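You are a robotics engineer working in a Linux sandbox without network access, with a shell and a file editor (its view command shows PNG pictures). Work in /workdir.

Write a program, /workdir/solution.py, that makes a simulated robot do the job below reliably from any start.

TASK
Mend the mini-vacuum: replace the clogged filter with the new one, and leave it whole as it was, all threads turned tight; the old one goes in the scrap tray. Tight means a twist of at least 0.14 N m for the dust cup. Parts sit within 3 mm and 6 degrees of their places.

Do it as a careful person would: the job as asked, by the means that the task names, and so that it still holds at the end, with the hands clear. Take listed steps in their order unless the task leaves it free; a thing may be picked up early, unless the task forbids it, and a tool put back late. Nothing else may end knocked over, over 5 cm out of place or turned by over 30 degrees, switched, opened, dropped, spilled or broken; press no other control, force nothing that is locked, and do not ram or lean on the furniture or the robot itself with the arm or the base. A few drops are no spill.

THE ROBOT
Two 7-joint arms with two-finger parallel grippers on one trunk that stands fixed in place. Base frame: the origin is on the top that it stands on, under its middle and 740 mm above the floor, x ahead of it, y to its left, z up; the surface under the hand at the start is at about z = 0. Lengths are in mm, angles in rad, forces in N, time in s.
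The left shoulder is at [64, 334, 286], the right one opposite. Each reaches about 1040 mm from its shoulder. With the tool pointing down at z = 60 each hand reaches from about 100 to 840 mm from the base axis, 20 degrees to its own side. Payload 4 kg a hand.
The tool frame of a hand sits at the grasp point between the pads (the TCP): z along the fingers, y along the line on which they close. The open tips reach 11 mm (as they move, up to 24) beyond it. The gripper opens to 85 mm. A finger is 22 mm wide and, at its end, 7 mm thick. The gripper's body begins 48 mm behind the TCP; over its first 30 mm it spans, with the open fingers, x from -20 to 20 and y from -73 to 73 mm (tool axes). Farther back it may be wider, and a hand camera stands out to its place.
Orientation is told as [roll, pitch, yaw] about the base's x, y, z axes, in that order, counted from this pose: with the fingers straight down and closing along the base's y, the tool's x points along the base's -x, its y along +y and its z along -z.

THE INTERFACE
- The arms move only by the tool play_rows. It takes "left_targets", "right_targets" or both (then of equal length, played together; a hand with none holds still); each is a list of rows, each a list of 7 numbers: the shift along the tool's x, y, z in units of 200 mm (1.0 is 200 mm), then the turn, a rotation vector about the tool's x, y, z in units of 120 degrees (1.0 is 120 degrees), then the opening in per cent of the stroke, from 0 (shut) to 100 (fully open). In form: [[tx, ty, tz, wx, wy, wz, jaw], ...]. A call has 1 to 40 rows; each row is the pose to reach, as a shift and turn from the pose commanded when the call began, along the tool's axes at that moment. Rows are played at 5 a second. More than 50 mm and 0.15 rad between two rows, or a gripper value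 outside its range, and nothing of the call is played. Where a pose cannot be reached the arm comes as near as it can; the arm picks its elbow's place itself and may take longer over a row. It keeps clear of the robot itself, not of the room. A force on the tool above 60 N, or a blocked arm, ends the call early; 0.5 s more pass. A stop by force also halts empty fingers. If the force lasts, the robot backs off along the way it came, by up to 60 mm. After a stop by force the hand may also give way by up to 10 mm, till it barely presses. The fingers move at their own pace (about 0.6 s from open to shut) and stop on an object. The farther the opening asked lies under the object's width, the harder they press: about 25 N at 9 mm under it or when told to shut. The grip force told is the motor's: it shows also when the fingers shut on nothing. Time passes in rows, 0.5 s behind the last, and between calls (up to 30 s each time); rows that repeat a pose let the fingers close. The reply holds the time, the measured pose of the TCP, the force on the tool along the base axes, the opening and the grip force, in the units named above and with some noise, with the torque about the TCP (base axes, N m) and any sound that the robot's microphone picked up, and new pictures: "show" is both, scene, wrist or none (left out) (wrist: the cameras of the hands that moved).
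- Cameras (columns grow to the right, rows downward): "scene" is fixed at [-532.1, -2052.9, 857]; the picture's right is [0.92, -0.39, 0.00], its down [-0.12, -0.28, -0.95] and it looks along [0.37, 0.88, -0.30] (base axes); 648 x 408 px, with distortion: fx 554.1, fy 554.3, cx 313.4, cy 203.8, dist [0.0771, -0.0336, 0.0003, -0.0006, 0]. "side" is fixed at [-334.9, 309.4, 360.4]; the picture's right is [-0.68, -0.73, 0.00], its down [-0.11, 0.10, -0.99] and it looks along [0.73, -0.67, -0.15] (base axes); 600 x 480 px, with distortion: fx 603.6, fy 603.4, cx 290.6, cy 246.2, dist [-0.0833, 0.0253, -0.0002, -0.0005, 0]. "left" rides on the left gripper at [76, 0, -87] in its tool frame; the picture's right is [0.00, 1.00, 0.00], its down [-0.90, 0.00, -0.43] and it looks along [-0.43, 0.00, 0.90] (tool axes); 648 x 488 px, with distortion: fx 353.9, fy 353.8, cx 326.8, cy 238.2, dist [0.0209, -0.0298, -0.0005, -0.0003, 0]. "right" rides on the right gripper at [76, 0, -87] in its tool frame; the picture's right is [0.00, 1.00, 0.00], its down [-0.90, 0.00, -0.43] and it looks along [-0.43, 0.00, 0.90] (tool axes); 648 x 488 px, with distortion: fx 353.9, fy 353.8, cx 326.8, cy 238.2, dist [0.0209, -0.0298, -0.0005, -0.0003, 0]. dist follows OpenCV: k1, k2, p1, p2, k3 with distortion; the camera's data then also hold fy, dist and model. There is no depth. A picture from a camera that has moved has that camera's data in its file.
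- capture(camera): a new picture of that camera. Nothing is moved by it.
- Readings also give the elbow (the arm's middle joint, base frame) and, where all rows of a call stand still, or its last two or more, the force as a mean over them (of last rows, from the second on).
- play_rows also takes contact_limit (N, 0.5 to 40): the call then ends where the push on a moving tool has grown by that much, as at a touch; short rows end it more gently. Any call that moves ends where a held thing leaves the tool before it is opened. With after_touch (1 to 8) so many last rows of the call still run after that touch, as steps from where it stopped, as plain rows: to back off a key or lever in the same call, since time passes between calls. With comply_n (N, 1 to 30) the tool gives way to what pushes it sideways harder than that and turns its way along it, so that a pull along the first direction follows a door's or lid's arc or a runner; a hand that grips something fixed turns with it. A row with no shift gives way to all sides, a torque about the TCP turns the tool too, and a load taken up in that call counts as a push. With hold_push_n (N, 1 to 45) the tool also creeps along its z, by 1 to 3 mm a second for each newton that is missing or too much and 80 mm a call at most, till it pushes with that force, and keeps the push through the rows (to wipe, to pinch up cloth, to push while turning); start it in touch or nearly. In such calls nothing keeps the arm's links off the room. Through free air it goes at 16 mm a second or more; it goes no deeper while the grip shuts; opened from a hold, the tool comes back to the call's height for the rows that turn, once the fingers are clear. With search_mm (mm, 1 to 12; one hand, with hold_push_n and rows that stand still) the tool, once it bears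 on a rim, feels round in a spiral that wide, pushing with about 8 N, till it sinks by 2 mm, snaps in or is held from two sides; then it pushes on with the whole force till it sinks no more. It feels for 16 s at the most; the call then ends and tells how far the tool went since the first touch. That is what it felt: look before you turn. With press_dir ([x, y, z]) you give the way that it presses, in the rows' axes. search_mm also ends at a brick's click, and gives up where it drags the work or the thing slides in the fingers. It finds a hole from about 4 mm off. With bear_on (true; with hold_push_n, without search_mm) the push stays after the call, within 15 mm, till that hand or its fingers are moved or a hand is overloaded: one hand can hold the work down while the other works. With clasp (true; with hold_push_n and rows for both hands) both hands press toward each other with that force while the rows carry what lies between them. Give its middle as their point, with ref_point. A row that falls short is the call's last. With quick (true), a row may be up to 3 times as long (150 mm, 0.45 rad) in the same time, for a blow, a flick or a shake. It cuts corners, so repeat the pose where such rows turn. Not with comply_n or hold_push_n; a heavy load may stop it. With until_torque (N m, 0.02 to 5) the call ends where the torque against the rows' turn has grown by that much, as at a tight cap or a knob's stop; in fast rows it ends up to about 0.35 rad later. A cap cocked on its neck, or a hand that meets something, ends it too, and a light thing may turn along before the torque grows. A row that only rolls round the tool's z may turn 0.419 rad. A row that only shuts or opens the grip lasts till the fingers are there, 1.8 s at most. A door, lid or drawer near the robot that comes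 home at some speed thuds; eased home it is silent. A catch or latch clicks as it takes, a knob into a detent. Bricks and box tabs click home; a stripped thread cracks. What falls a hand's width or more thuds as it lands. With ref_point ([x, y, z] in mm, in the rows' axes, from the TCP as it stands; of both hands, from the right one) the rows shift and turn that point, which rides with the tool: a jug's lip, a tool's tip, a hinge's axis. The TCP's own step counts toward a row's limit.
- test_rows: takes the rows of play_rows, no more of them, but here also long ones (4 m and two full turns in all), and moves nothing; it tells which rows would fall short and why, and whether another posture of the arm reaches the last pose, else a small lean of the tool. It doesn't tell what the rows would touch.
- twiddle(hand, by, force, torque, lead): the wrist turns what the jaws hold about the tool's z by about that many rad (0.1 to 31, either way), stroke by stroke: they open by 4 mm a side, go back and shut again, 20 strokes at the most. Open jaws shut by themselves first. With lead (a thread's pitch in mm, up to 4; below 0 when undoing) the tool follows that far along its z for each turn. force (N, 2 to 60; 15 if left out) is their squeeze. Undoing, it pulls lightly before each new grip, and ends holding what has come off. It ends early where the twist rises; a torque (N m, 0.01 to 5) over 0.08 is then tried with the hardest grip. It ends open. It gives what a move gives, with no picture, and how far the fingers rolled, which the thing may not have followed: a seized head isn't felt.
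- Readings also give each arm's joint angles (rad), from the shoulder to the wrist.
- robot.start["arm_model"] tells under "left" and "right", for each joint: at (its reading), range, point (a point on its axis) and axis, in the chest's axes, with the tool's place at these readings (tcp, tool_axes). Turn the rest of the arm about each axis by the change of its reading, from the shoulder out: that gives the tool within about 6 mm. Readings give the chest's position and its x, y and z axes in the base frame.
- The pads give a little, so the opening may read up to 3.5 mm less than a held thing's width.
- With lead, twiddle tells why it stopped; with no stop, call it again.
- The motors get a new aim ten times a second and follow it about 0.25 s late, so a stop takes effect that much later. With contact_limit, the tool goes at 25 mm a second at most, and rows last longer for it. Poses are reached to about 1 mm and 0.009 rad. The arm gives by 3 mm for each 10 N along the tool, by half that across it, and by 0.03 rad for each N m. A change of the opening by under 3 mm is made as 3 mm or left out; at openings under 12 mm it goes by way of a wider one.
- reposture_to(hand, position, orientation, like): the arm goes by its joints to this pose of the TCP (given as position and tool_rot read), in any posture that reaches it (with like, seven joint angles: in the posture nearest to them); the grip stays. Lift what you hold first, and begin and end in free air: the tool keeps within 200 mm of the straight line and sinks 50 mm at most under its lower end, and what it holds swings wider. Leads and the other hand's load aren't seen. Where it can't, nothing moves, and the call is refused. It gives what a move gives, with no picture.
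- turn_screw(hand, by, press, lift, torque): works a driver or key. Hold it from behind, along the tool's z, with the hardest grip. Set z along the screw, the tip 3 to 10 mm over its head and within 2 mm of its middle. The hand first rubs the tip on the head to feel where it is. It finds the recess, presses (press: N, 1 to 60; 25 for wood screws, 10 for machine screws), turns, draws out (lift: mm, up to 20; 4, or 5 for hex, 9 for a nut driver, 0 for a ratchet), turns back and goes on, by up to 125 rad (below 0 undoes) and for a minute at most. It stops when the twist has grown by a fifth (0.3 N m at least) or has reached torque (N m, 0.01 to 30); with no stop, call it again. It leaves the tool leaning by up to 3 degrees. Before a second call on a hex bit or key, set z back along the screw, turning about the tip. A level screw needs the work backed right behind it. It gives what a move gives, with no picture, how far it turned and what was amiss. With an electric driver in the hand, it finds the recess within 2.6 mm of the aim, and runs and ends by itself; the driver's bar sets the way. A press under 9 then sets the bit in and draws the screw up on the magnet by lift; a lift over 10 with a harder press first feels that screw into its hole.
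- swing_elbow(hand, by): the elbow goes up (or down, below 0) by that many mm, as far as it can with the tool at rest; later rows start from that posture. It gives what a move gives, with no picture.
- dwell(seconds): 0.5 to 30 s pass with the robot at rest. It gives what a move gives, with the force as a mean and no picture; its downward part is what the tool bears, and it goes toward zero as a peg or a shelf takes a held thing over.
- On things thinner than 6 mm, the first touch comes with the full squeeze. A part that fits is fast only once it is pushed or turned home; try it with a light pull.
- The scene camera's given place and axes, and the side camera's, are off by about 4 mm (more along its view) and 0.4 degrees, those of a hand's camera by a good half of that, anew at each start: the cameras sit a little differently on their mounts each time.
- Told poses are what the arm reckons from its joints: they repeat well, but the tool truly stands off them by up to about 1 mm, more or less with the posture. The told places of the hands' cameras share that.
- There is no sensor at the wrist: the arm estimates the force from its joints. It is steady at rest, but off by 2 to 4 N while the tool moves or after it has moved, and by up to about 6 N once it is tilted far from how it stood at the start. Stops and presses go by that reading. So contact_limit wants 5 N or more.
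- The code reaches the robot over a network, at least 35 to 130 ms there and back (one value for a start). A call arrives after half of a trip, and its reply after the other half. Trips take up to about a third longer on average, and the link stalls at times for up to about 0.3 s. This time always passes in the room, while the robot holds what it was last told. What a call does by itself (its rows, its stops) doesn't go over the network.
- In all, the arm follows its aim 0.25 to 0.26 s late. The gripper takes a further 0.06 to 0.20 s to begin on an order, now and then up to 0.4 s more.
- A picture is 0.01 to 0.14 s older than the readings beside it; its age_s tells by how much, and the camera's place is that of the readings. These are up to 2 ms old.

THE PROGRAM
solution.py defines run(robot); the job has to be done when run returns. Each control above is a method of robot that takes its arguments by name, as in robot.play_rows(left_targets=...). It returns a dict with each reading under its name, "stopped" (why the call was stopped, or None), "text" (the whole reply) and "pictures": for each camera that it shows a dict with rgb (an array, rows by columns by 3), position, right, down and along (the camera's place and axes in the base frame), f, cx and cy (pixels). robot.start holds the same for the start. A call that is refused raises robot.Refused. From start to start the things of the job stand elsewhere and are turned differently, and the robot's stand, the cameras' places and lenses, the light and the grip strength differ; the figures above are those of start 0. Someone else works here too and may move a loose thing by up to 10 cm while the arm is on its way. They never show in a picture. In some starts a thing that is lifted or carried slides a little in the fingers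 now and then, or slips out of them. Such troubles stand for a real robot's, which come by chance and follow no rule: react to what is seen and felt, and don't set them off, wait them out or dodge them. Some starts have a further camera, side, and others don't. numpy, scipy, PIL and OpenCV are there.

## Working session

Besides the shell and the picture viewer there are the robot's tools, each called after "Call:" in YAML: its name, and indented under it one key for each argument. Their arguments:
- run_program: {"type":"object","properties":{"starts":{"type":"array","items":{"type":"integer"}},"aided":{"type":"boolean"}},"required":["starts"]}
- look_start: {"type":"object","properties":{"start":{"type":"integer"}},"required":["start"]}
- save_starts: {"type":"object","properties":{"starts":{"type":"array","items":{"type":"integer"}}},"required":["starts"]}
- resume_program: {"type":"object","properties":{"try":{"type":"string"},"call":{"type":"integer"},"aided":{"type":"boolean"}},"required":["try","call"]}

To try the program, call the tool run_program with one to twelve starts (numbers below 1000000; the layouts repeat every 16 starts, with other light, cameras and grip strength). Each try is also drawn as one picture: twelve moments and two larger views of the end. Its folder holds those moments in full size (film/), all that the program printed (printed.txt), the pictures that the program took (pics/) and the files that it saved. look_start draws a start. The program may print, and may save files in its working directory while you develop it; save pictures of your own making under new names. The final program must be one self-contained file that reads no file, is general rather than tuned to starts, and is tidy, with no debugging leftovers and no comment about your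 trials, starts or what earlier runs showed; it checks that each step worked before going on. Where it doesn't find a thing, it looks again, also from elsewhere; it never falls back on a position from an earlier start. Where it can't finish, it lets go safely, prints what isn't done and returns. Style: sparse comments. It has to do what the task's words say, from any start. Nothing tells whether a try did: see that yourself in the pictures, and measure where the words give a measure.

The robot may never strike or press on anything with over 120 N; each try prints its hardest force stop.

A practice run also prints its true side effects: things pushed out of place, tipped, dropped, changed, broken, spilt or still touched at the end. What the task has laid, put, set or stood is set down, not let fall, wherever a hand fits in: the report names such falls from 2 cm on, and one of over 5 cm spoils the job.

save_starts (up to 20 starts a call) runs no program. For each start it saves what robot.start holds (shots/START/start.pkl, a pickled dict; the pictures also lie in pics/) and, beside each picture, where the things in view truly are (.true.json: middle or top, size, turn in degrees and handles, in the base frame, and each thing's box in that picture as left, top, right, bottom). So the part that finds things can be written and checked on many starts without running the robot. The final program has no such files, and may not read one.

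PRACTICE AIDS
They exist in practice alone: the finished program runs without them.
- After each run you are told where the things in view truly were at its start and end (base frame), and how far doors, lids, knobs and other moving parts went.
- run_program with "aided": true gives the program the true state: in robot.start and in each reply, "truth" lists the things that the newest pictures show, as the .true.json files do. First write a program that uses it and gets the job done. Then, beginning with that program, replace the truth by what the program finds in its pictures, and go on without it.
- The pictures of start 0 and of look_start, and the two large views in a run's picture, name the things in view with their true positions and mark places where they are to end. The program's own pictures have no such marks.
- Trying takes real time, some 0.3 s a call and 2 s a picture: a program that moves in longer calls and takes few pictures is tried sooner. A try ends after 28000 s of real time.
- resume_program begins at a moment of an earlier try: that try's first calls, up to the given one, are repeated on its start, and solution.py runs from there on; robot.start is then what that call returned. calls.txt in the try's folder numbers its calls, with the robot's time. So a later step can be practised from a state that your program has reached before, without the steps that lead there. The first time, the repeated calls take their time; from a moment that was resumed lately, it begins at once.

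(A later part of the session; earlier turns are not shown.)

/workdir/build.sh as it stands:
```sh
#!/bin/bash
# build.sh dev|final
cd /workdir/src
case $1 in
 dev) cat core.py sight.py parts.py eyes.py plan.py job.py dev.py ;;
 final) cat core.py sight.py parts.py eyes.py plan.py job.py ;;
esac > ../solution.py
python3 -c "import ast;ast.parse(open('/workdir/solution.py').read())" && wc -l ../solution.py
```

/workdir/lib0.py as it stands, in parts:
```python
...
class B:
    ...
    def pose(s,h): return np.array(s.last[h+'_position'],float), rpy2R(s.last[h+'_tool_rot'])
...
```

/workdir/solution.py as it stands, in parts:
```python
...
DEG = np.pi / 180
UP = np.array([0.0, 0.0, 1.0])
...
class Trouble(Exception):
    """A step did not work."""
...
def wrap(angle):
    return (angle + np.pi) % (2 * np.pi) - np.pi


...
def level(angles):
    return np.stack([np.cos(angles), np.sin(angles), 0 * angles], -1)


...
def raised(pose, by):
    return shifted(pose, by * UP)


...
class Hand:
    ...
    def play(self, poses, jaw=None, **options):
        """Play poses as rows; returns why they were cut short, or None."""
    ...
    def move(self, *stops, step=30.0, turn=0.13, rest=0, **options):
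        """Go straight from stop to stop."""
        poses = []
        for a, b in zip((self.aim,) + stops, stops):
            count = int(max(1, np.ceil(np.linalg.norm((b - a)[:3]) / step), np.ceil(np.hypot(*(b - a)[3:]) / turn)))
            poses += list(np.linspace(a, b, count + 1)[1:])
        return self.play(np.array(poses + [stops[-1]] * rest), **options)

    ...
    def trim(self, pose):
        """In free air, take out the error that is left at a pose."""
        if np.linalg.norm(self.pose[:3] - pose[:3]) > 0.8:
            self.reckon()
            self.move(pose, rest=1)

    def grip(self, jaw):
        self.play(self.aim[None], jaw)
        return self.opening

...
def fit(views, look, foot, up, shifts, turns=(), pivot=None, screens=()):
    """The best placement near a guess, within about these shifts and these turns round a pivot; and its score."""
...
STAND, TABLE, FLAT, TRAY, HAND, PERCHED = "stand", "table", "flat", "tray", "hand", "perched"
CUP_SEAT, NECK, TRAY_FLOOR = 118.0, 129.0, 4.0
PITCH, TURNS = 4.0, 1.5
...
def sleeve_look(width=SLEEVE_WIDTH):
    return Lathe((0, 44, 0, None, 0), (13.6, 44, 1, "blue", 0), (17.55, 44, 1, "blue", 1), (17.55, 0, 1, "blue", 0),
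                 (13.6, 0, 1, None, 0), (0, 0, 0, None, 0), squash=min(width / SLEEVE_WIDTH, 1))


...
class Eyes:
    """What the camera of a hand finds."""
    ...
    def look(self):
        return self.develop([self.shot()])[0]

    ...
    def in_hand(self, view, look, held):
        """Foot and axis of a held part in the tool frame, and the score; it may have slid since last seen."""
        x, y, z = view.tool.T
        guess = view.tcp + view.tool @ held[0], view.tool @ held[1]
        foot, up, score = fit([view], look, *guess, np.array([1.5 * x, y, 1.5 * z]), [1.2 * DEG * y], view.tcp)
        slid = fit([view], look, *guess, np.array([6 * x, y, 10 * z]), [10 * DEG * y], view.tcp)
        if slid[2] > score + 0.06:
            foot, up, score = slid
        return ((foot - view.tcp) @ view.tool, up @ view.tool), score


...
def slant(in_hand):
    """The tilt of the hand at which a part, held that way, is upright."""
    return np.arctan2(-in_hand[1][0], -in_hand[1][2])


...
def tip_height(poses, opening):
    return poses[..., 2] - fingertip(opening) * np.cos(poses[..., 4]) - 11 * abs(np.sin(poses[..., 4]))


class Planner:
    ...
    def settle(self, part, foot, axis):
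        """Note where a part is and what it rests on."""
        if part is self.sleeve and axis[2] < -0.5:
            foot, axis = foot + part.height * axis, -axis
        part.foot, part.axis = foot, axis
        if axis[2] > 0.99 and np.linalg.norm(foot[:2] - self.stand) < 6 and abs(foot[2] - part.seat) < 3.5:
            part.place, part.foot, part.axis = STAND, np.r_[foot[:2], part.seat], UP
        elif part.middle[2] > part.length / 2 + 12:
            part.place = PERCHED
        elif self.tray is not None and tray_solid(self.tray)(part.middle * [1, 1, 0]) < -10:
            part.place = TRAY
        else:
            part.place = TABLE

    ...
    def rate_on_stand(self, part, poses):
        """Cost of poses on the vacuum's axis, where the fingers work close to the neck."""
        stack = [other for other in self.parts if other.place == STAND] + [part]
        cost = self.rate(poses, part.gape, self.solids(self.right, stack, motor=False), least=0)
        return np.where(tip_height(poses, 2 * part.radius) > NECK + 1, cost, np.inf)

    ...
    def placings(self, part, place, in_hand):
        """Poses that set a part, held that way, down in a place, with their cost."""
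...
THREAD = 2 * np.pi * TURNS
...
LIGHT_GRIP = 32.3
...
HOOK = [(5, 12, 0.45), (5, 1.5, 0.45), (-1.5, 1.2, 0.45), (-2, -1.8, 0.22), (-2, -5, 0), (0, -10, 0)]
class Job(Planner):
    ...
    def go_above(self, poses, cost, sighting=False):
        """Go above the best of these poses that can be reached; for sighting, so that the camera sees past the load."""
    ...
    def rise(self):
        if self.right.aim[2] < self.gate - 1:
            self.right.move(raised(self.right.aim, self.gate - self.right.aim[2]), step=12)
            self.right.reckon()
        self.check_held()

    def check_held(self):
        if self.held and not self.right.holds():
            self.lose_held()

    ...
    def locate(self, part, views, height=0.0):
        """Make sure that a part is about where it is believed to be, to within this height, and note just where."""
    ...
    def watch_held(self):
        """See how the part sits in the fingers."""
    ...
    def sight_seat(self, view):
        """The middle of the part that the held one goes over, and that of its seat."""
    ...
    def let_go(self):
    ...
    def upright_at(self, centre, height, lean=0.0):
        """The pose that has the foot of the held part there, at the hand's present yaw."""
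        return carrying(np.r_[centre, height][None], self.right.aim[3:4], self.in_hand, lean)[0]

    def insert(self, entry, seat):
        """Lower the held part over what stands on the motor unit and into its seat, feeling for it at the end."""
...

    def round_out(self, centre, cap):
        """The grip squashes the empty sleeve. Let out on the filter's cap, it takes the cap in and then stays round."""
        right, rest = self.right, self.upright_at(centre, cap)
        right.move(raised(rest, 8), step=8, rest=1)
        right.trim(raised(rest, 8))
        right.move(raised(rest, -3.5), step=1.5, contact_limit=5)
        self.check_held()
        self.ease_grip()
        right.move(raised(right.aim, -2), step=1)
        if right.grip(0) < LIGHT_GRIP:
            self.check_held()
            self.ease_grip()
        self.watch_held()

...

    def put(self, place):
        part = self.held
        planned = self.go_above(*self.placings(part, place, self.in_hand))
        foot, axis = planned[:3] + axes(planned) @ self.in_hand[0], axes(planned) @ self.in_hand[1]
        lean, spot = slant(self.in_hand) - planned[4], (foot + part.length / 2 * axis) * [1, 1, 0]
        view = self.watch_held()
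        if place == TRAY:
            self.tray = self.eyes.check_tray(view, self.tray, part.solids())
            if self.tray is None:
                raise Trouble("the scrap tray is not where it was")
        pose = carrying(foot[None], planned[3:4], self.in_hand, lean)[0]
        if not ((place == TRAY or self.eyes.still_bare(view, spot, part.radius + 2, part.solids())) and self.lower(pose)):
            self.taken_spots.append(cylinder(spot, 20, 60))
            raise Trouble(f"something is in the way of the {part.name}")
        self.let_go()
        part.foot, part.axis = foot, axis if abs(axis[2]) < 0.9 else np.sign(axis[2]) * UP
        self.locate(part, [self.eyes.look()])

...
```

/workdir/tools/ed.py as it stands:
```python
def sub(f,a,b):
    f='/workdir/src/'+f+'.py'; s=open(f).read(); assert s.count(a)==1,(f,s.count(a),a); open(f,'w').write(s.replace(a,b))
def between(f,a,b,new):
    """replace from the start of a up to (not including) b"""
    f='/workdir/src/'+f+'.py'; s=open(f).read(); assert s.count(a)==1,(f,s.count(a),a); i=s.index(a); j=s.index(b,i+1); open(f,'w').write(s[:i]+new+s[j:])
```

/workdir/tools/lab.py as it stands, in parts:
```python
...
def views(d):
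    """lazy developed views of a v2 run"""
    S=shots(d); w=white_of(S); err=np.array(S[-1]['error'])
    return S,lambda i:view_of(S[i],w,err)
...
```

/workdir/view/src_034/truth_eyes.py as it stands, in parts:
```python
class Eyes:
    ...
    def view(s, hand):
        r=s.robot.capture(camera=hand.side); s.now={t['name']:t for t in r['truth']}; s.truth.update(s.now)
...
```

```bash
cd /workdir && cat tools/lab.py tools/data.py tools/ed.py | head -90; ls tools; cat tools/fake.py
```

```text
"""offline vision bench"""
import sys,types,time; sys.path.insert(0,'/workdir/tools')
from data import *
def src(*names): return ''.join(open(f'/workdir/src/{n}.py').read() for n in names)
m=types.ModuleType('sol'); sys.modules['sol']=m; G=m.__dict__
import os
exec(compile(src('core','sight','parts','eyes','plan','job'),'sol','exec'),G)
globals().update({k:v for k,v in G.items() if not k.startswith('__')})
np.set_printoptions(precision=2,suppress=True,linewidth=200)
def mount_of(d):
    if os.path.exists(d+'/mount.json'): return tuple(np.array(x) for x in json.load(open(d+'/mount.json')))
    s=shots(d)[0]; p=load(s['file']); r=s['reply']; R=Rotation.from_euler('xyz',r['right_tool_rot']).as_matrix()@DOWNWARD
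    return np.array([75.7,0,-86.5]),R.T@camera_axes(p)
_m={}
def view_of(s,white=None,mount=None):
    d=s['file'].split('/pics')[0]
    if d not in _m: _m[d]=mount_of(d)
    v=View(load(s['file']),_m[d],np.array(s['reply']['right_position']),s['reply']['right_opening'])
    if mount is not None: v.correct(mount)
    if white is not None: v.develop(white)
    return v
def white_of(S): return table_colour([load(s['file']) for s in S[:4]])
def draw(v,items,c=None,w=None,size=480,mask=True):
    im=(255*(v.picture['rgb'][:,:,::-1]/255.)**.65).astype(np.uint8).copy()
    if mask: im[(cv2.dilate(v.clear,np.ones((3,3)))-v.clear)>0]=(255,0,255)
    if c is None: o=np.zeros(2); k=1
    else:
        u=v.project(np.asarray(c,float)).round().astype(int); u=np.clip(u,0,[647,487]); im=cv2.copyMakeBorder(im,300,300,300,300,0)[u[1]+300-w:u[1]+300+w,u[0]+300-w:u[0]+300+w]; k=size/(2*w); o=u-w-.5
        im=cv2.resize(im,(size,size),interpolation=cv2.INTER_CUBIC)
    for look,f,a in items:
        P,T,W=look.edges(np.array([f],float),np.array([a],float),v.eye)
        for p,x in zip((v.project(P[0])-o)*k-.5,W[0]):
            if x>.1: cv2.circle(im,tuple((p*16).round().astype(int)),20 if k>1.5 else 10,(0,255,0),-1,cv2.LINE_AA,4)
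    return im
def sheet(ims,cols,out='/workdir/view/a.png'):
    ims=list(ims)+[ims[0]*0]*(-len(ims)%cols); cv2.imwrite(out,np.vstack([np.hstack(ims[i:i+cols]) for i in range(0,len(ims),cols)]))
def views(d):
    """lazy developed views of a v2 run"""
    S=shots(d); w=white_of(S); err=np.array(S[-1]['error'])
    return S,lambda i:view_of(S[i],w,err)
def marks(d,pat):
    """picture numbers that precede log lines matching pat"""
    import re; n=None; out=[]
    for l in open(d+'/log.txt'):
        m=re.search(r'PIC#(\d+)',l)
        if m: n=int(m[1])
        elif re.search(pat,l): out.append((n,l.strip()))
    return out
import json,glob,numpy as np,cv2,sys
sys.path.insert(0,'/workdir/tools')
from v import load,proj
def runs(*p): return sorted(sum([glob.glob(f'/workdir/runs/{a}*') for a in p],[]),key=lambda d:(d.split('_')[0],int(d.split('start')[1])))
def shots(d):
    s=json.load(open(d+'/shots.json')); fs=[f for f in sorted(glob.glob(d+'/pics/*_right.png'),key=lambda f:int(f.split('/')[-1].split('_')[0])) if '/000_' not in f]
    out=[]
    for f,(k,v) in zip(fs,[kv for kv in s.items() if kv[1]['cam']=='right']):
        v=dict(v); v['file']=f; v['n']=int(k); v['T']={t['name']:t for t in v['truth'] or []}; out.append(v)
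    return out
def foot(t): return np.r_[t['centre'][:2],t['foot_top_z'][0]]
def sub(f,a,b):
    f='/workdir/src/'+f+'.py'; s=open(f).read(); assert s.count(a)==1,(f,s.count(a),a); open(f,'w').write(s.replace(a,b))
def between(f,a,b,new):
    """replace from the start of a up to (not including) b"""
    f='/workdir/src/'+f+'.py'; s=open(f).read(); assert s.count(a)==1,(f,s.count(a),a); i=s.index(a); j=s.index(b,i+1); open(f,'w').write(s[:i]+new+s[j:])
data.py
ed.py
fake.py
kin.py
lab.py
mont.py
moved.py
sum.py
tr.py
v.py
"""kinematic stand-in for logic tests: python3 tools/fake.py [layouts...] ; DROP=n env: n random drops/seed"""
import sys,pickle,json,glob,numpy as np,time,traceback,os,types
from scipy.spatial.transform import Rotation as Rot
R0=np.diag([-1.,1,-1]); UP=np.array([0,0,1.])
def src(*names): return ''.join(open(f'/workdir/src/{n}.py').read() for n in names)
m=types.ModuleType('sol'); sys.modules['sol']=m; G=m.__dict__
exec(compile(src('core','sight','parts','eyes','plan','job'),'sol','exec'),G)
def layout(i):
    T={}
    for f in glob.glob(f'/workdir/shots/{i}/pics/*.true.json'):
        for t in json.load(open(f))['things']: T[t['name']]=t
    return T['vacuum motor unit']['centre'][:2],T['new filter']['centre'][:2],T['scrap']['top'][:2]+[T['scrap']['yaw']]
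DIM={'dust cup':(28,131),'mesh shroud':(21.5,60),'foam sleeve':(17.5,44),'clogged filter':(13,60),'new filter':(13,60)}
class Fake:
    class Refused(Exception): pass
    def __init__(s,i,V,F,T,drop=None,rng=None):
        s.start=pickle.load(open(f'/workdir/shots/{i}/start.pkl','rb')); s.T=np.r_[T[:2],np.radians(T[2])]; s.V=V; s.drop=drop; s.rng=rng
        s.p={h:np.array(s.start[h+'_position']) for h in('left','right')}; s.R={h:np.eye(3)@R0 for h in s.p}; s.o={h:85. for h in s.p}
        s.things={n:[np.r_[V,110. if 'filter' in n else 118.],UP] for n in DIM}; s.things['new filter'][0]=np.r_[F,0.]
        s.held=None; s.log=[]; s.n=0; s.takes=0; s.thread=3*np.pi; s.t=0
    def reply(s,text='',stopped=None):
        r={'stopped':stopped,'text':text,'t':0}
        for h in s.p: r.update({h+'_position':list(s.p[h]),h+'_tool_rot':list(Rot.from_matrix(s.R[h]@R0).as_euler('xyz')),h+'_opening':s.o[h]})
        return r
    def test_rows(s,**k): return {'text':''}
    def fall(s):
        n=s.held; r,L=DIM[n]; rng=s.rng; s.held=None; s.o['right']=0
        sol=G['bench'](s.V)+G['trunk']()+[G['cylinder'](np.array([60,-330.,0]),50,300),G['tray_solid'](s.T,True)]+[G['cylinder'](f,DIM[k][0],DIM[k][1],a) for k,(f,a) in s.things.items() if k!=n]
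        while 1:
            c=np.r_[s.p['right'][:2]+rng.normal(size=2)*60,0]; u=rng.random(); z=4*(G['tray_solid'](s.T)(c)<0)
            if u<.15: f,a=c+z*UP,UP
            elif u<.3 and n!='dust cup': f,a=c+(L+z)*UP,-UP
            else: a=G['level'](np.array(rng.uniform(0,7))); f=c+(r+z)*UP-a*L/2
            P=f+np.linspace(0,L,9)[:,None]*a
            if min(x(P).min() for x in sol)>r+MARGIN and c[0]>40: break
        s.things[n]=[f,a]; s.log.append(f"DROP({c[0]-s.V[0]:.0f},{c[1]-s.V[1]:.0f},{'T' if z else ''}{'up' if a[2]>.5 else 'inv' if a[2]<-.5 else int(np.degrees(np.arctan2(a[1],a[0])))})")
    def play_rows(s,**k):
        s.n+=1
        h='left' if 'left_targets' in k else 'right'; rows=np.array(k[h+'_targets']); p,R=s.p[h],s.R[h]; lp,lR=p,R; stop=None
        assert len(rows)<=40; s.t+=.6+len(rows)*.2
        for r in rows:
            q=p+R@r[:3]*200; Q=R@Rot.from_rotvec(r[3:6]*np.radians(120)).as_matrix()
            assert np.linalg.norm(q-lp)<50 and np.linalg.norm(Rot.from_matrix(lR.T@Q).as_rotvec())<(0.15 if abs(lR[:,2]@Q[:,2]-1)>1e-6 else .419),'row too long'
            if h=='right' and s.held:
                f=q+Q@s.off; a=Q@s.ax; rr,L=DIM[s.held]; c=f+a*L/2; on=np.hypot(*(c[:2]-s.V))<10
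                if s.held=='dust cup' and on and f[2]<126: s.thread=np.clip(s.thread+Rot.from_matrix(lR.T@Q).as_rotvec()[2],0,3*np.pi)
                seat={'dust cup':124-s.thread*2/np.pi,'mesh shroud':118,'foam sleeve':118}.get(s.held,110) if on else (4 if G['tray_solid'](s.T)(c*[1,1,0])<0 else 0)
                low=c[2]-L/2*abs(a[2])-rr*np.hypot(*a[:2])
                if low<seat-.5 and k.get('contact_limit'): q[2]+=seat-low; stop='touch'
                s.things[s.held]=[q+Q@s.off,a]
            lp,lR=q,Q
            if stop: break
        s.p[h],s.R[h]=lp,lR; j=rows[-1,6]*.85
        if h=='left': s.o[h]=max(j,55) if lp[2]<110 else j
        elif s.held:
            if j>s.o[h]+2 and j>40: s.note('p',lp,lR); s.held=None; s.o[h]=j
            elif s.drop and s.takes in s.drop and s.things[s.held][0][2]>70 and np.hypot(*(lp[:2]-s.V))>20: s.drop.remove(s.takes); s.fall(); stop='the held thing left the tool'
        else:
            s.o[h]=j
            for n,(f,a) in s.things.items():
                r,L=DIM[n]; d=lp-f; t=d@a
                if j<2*r and 0<t<L and np.linalg.norm(d-t*a)<16:
                    s.held=n; s.off=lR.T@(f-lp); s.ax=lR.T@a; s.o[h]=2*r; s.takes+=1; s.note('t',lp,lR); assert abs(s.ax[1])<.15,'skew'; break
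        return s.reply(stopped=stop)
    def note(s,k,p,R):
        yaw=np.arctan2(-R[0,1],R[1,1]); tilt=np.arctan2(R[0,2]*np.cos(yaw)+R[1,2]*np.sin(yaw),-R[2,2]); V=s.V
        s.log.append(f"{k}:{s.held.split()[0][:3]}"+(f"({p[0]-V[0]:.0f},{p[1]-V[1]:.0f})" if np.hypot(*(p[:2]-V))>10 else '')+f"{np.degrees(yaw):.0f}"+(f"/{np.degrees(tilt):.0f}" if abs(tilt)>.02 else '')+('_' if abs(s.things[s.held][1][2])<.5 else ''))
    def reposture_to(s,hand,position,orientation,like): s.p[hand]=np.array(position); s.R[hand]=Rot.from_euler('xyz',orientation).as_matrix()@R0; return s.reply()
    def twiddle(s,hand,by,**k):
        rolled=3*np.pi-s.thread; s.thread=3*np.pi; s.things['dust cup'][0][2]=118; s.held=None; s.o[hand]=70
        return {**s.reply(stopped='the twist at the wrist rose to the torque asked for'),'fingers rolled':rolled}
MARGIN=float(os.environ.get('MARGIN',10))
def stub(r):
    E=G['Eyes']; J={}
    def truth(look):
        if look is G['MOTOR_LOOK']: return np.r_[r.V,0],UP
        if isinstance(look,G['TrayLook']): return np.r_[r.T[:2],0],G['level'](r.T[2])
        for p in J['job'].parts:
            if p.look is look: return r.things[p.name]
        return r.things['foam sleeve']
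    def fit(views,look,foot,up,shifts,turns=(),pivot=None,screens=()):
        f,a=truth(look)
        if look is J['job'].sleeve.look and a@up<0: f,a=f+44*a,-a
        return (f.copy(),a.copy(),.8) if np.linalg.norm(f-foot)<10 and abs(a@up)>.95 else (foot,up,.2)
    def search(views,look,feet,ups,middle=0,screens=(),free=False):
        f,a=truth(look); ups=np.broadcast_to(ups,feet.shape); c=ups@a
        ok=(np.linalg.norm(feet-f,axis=1)<12)&((abs(c) if isinstance(look,G['TrayLook']) else c)>.98)
        return (f.copy(),a.copy(),.8) if ok.any() else (None,None,0)
    G['fit'],G['search']=fit,search
    E.shot=lambda s:types.SimpleNamespace(tcp=r.p['right'],tool=r.R['right']); E.develop=lambda s,v:v; E.calibrate=lambda s,v,p:.8; E.still_bare=lambda *a:True
    E.bare=lambda s,f,rad:(f[:,1]<r.V[1]+120-rad)&(f[:,1]>r.V[1]-228+rad)
    return J
def go(i,V,F,T,drop=None,seed=0):
    r=Fake(i%16,np.array(V,float),np.array(F,float),np.array(T,float),drop,np.random.default_rng(seed)); t=time.time(); G['print']=lambda *a:r.log.append('['+' '.join(a)[14:]+']') if 'slipped' not in a[0] else 0; err=''
    J=stub(r); J['job']=G['Job'](r)
    try: J['job'].mend()
    except Exception as e: err='FAIL '+repr(e)+(traceback.format_exc() if not isinstance(e,G['Trouble']) else '')
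    return r,err,f'{i} {V} {time.time()-t:.0f}s T{r.t:.0f} '
if __name__=='__main__':
    D=int(os.environ.get('DROP',0))
    for i in map(int,sys.argv[1:] or range(16)):
        if not D: r,err,o=go(i,*layout(i)); print(o,' '.join(r.log),err,flush=True)
        for seed in range(D):
            rng=np.random.default_rng(i*100+seed); r,err,o=go(i,*layout(i),[int(rng.integers(2,10))],i*100+seed)
            k=[j for j,x in enumerate(r.log) if 'DROP' in x]
            if k:
                n=r.log[k[0]-1][2:5]; L=[]
                for x in r.log[k[0]-1:]:
                    if x[1]==':' and x[2:5]!=n: break
                    L.append(x)
                print(o,' '.join(L[:12]),err,flush=True)
            else: print(o,'nodrop',err,flush=True)
```

```bash
cd /workdir && grep -n -A16 "def round_out" runs/036_start2/solution.py | cut -c1-140; cat > /tmp/e.py <<'EOF'
import sys; sys.path.insert(0,'/workdir/tools')
from ed import *
between('job','    def round_out(','    def put(self, place):','''    def round_out(self, centre):
        """The grip squashes the empty sleeve. Let out on the filter's cap, it takes the cap in and then stays round."""
        right, rest = self.right, self.upright_at(centre, FILTER_TOP)
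        right.move(raised(rest, 8), step=8, rest=1)
        right.trim(raised(rest, 8))
        right.move(raised(rest, -1.5), step=1.5, contact_limit=5)
        self.check_held()
        right.play(np.array([right.aim] * 5), LIGHT_GRIP)
        right.move(raised(right.aim, -2.5), step=1)
        right.grip(0)
        self.check_held()

    def hook_on(self, centre):
        """Put the round sleeve over the filter's cap at a slant, which centres it, and straighten it."""
        right = self.right
        ahead = level(right.aim[3])[:2]
        hooks = np.array([[self.upright_at(centre + side * out * ahead, FILTER_TOP + up, side * lean) for out, up, lean in HOOK]
                          for side in (1, -1)])
        clear, *way = hooks[np.argmin(self.rate_on_stand(self.sleeve, hooks[:, 0]))]
        right.move(clear, step=8, turn=0.08, rest=1)
        right.trim(clear)
        right.move(*way, step=2.5, turn=0.05, contact_limit=8)
        self.check_held()

    def slip_over(self, centre):
        """Get the sleeve's mouth over the filter's cap, see that it is, and slide it down."""
        right, sleeve = self.right, self.sleeve
        if right.opening < LIGHT_GRIP:
            self.round_out(centre)
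        else:
            self.hook_on(centre)
        self.watch_held()
        lean = np.hypot(*sleeve.axis[:2])
        if right.opening < LIGHT_GRIP or lean > 0.2 or sleeve.foot[2] + sleeve.radius * lean > FILTER_TOP - 1:
            return False
        home = self.upright_at(centre, sleeve.seat)
        right.move(self.upright_at(centre, sleeve.foot[2]), step=2, turn=0.05)
        right.move(raised(home, max(NECK + 1 - tip_height(home, right.opening), -1)), step=4, contact_limit=8)
        self.check_held()
        return right.pose[2] - home[2] < 32

    def fit_on(self):
        part = self.held
        for _ in range(3):
            poses, cost = self.placings(part, STAND, self.in_hand)
            if part is self.cup:
                # Begun at this heading, the thread's fixed length ends with the nozzle pointing as it did.
                cost = cost + 20 * abs(wrap(part.spin + poses[:, 3] - THREAD))
            self.go_above(poses, cost, sighting=True)
            entry, seat = self.sight_seat(self.watch_held())
            if self.slip_over(seat) if part is self.sleeve else self.insert(entry, seat):
                break
            self.rise()
            self.watch_held()
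        else:
            raise Trouble(f"the {part.name} does not go home")
        self.let_go()
        part.foot, part.axis = np.r_[seat, part.seat], UP
        self.locate(part, [self.eyes.look()], 0 if part is self.cup else 9)

''')
sub('parts','CUP_SEAT, NECK, TRAY_FLOOR = 118.0, 129.0, 4.0','CUP_SEAT, NECK, FILTER_TOP, TRAY_FLOOR = 118.0, 129.0, 170.0, 4.0')
sub('plan','abs(foot[2] - part.seat) < 3.5','abs(foot[2] - part.seat) < 5.5')
sub('eyes','''        slid = fit([view], look, *guess, np.array([6 * x, y, 10 * z]), [10 * DEG * y], view.tcp)
        if slid[2] > score + 0.06:
            foot, up, score = slid
''','''        for swing in (0, 22 * DEG, -22 * DEG):
            turn = Rotation.from_rotvec(swing * y)
            slid = fit([view], look, view.tcp + turn.apply(guess[0] - view.tcp), turn.apply(guess[1]),
                       np.array([6 * x, y, 10 * z]), [10 * DEG * y], view.tcp)
            if slid[2] > score + 0.06:
                foot, up, score = slid
            if score > 0.7:
                break
''')
EOF
python3 /tmp/e.py; cat > /tmp/t.py <<'EOF'
import sys; sys.path.insert(0,'/workdir/tools')
from lab import *
for d,ks in (('037_start0',[47,48,49]),('037_start2',[44,45,46,47])):
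    S,V=views('/workdir/runs/'+d)
    for k in ks:
        v=V(k); t=time.time()
        r,sc=Eyes.in_hand(None,v,sleeve_look(v.opening),(np.array([0,0,38.]),-UP))
        print(d,k,r[0],f'{slant(r)/DEG:.1f} {sc:.2f}',S[k]['T'].get('foam sleeve',{}).get('tilt'),f'{time.time()-t:.1f}s')
EOF
python3 /tmp/t.py; grep -h "held " runs/033_start{0,7,2}/log.txt | awk '{print $2,$3,$4,$5}' | sort | awk '{printf "%s; ", $0}' | cut -c1-1800
```

```text
1217:    def round_out(self, centre, cap):
1218-        """The grip squashes the empty sleeve. Let out on the filter's cap, it takes the cap in and then stays round."""
1219-        right, rest = self.right, self.upright_at(centre, cap)
1220-        right.move(raised(rest, 8), step=8, rest=1)
1221-        right.trim(raised(rest, 8))
1222-        right.move(raised(rest, -1), step=2, contact_limit=5)
1223-        right.play(np.array([right.aim] * 5), LIGHT_GRIP)
1224-        right.move(raised(right.aim, -2.5), step=1.5)
1225-        if right.grip(0) < LIGHT_GRIP:
1226-            self.check_held()
1227-            right.play(np.array([right.aim] * 5), LIGHT_GRIP)
1228-        self.watch_held()
1229-
1230-    def slip_over(self, centre):
1231-        """Hook the sleeve over the filter's cap at a slant, which centres it, then straighten it and slide it down."""
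1232-        right, sleeve, cap = self.right, self.sleeve, self.new.seat + self.new.height
1233-        self.round_out(centre, cap)
037_start0 47 [-0.57  0.27 37.53] -0.8 0.98 1 0.2s
037_start0 48 [-10.28  -0.06  40.25] -36.6 0.84 25 0.4s
037_start0 49 [-5.14  0.04 45.27] -26.6 0.69 24 0.4s
037_start2 44 [-0.67 -0.15 39.51] -0.8 0.98 1 0.2s
037_start2 45 [-10.82   0.    55.88] -31.2 0.72 31 0.4s
037_start2 46 [ 0.29 -0.77 57.75] -21.4 0.57 50 0.4s
037_start2 47 [ 6.15  0.62 58.03] -0.1 0.40 48 0.4s
clogged filter 0.72 0.72; clogged filter 0.76 0.77; clogged filter 0.78 0.78; clogged filter 0.84 0.85; clogged filter 0.85 0.85; clogged filter 0.86 0.86; dust cup 0.59 0.63; dust cup 0.60 0.64; dust cup 0.61 0.62; dust cup 0.61 0.68; dust cup 0.62 0.68; dust cup 0.63 0.63; dust cup 0.64 0.64; dust cup 0.64 0.65; dust cup 0.65 0.65; dust cup 0.65 0.68; dust cup 0.66 0.66; dust cup 0.69 0.70; foam sleeve 0.48 0.98; foam sleeve 0.90 0.90; foam sleeve 0.90 0.90; foam sleeve 0.91 0.91; foam sleeve 0.91 0.91; foam sleeve 0.92 0.92; foam sleeve 0.98 0.98; foam sleeve 0.98 0.99; foam sleeve 0.99 0.99; foam sleeve 1.00 1.00; foam sleeve 1.01 1.01; foam sleeve 1.01 1.02; foam sleeve 1.01 1.02; foam sleeve 1.02 1.02; foam sleeve 1.06 1.06; mesh shroud 0.41 0.41; mesh shroud 0.42 0.42; mesh shroud 0.42 0.42; mesh shroud 0.48 0.48; mesh shroud 0.50 0.50; mesh shroud 0.50 0.51; mesh shroud 0.51 0.51; mesh shroud 0.52 0.52; mesh shroud 0.54 0.54; mesh shroud 0.75 0.75; mesh shroud 0.81 0.81; mesh shroud 0.91 0.91; new filter 0.42 0.43; new filter 0.43 0.43; new filter 0.54 0.54; new filter 0.62 0.60; new filter 0.64 0.65; new filter 0.80 0.80; t276 R insert<fit_on p[281.2; t294 R insert<fit_on p[229.2; 
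```

```bash
cd /workdir && python3 - <<'EOF'
import sys; sys.path.insert(0,'/workdir/tools')
from ed import *
sub('eyes','if slid[2] > score + 0.06:','if slid[2] > score + (0.15 if swing else 0.06):')
EOF
./build.sh dev && timeout 500 python3 tools/fake.py 0 5 2>&1 | cut -c1-400 | head
```

```text
1570 ../solution.py
0 [230.0, -200.0] 5s T335  t:dus66 p:dus12 t:dus63 p:dus(136,-44)144 t:mes-144 p:mes(122,82)-96 t:foa-144 p:foa(-46,96)-96 t:clo-144/10 p:clo(44,-144)168/10 t:new(-86,-163)162/40 p:new-144/40 t:foa(-46,96)-102 p:foa-144 t:mes(122,82)-114 p:mes-144 t:dus(136,-44)-162 p:dus-12 t:dus6 p:dus63 t:dus-48 
5 [280.0, -200.0] 7s T336  t:dus60 p:dus5 t:dus56 p:dus(136,-44)144 t:mes-150 p:mes(122,82)-96 t:foa-150 p:foa(-60,96)-96 t:clo-150 p:clo(97,-164)-144 t:new(-115,-36)-90/30 p:new-156/30 t:foa(-60,96)-102 p:foa-150 t:mes(122,82)-114 p:mes-150 t:dus(136,-44)-168 p:dus-24 t:dus-0 p:dus56 t:dus-56 
```

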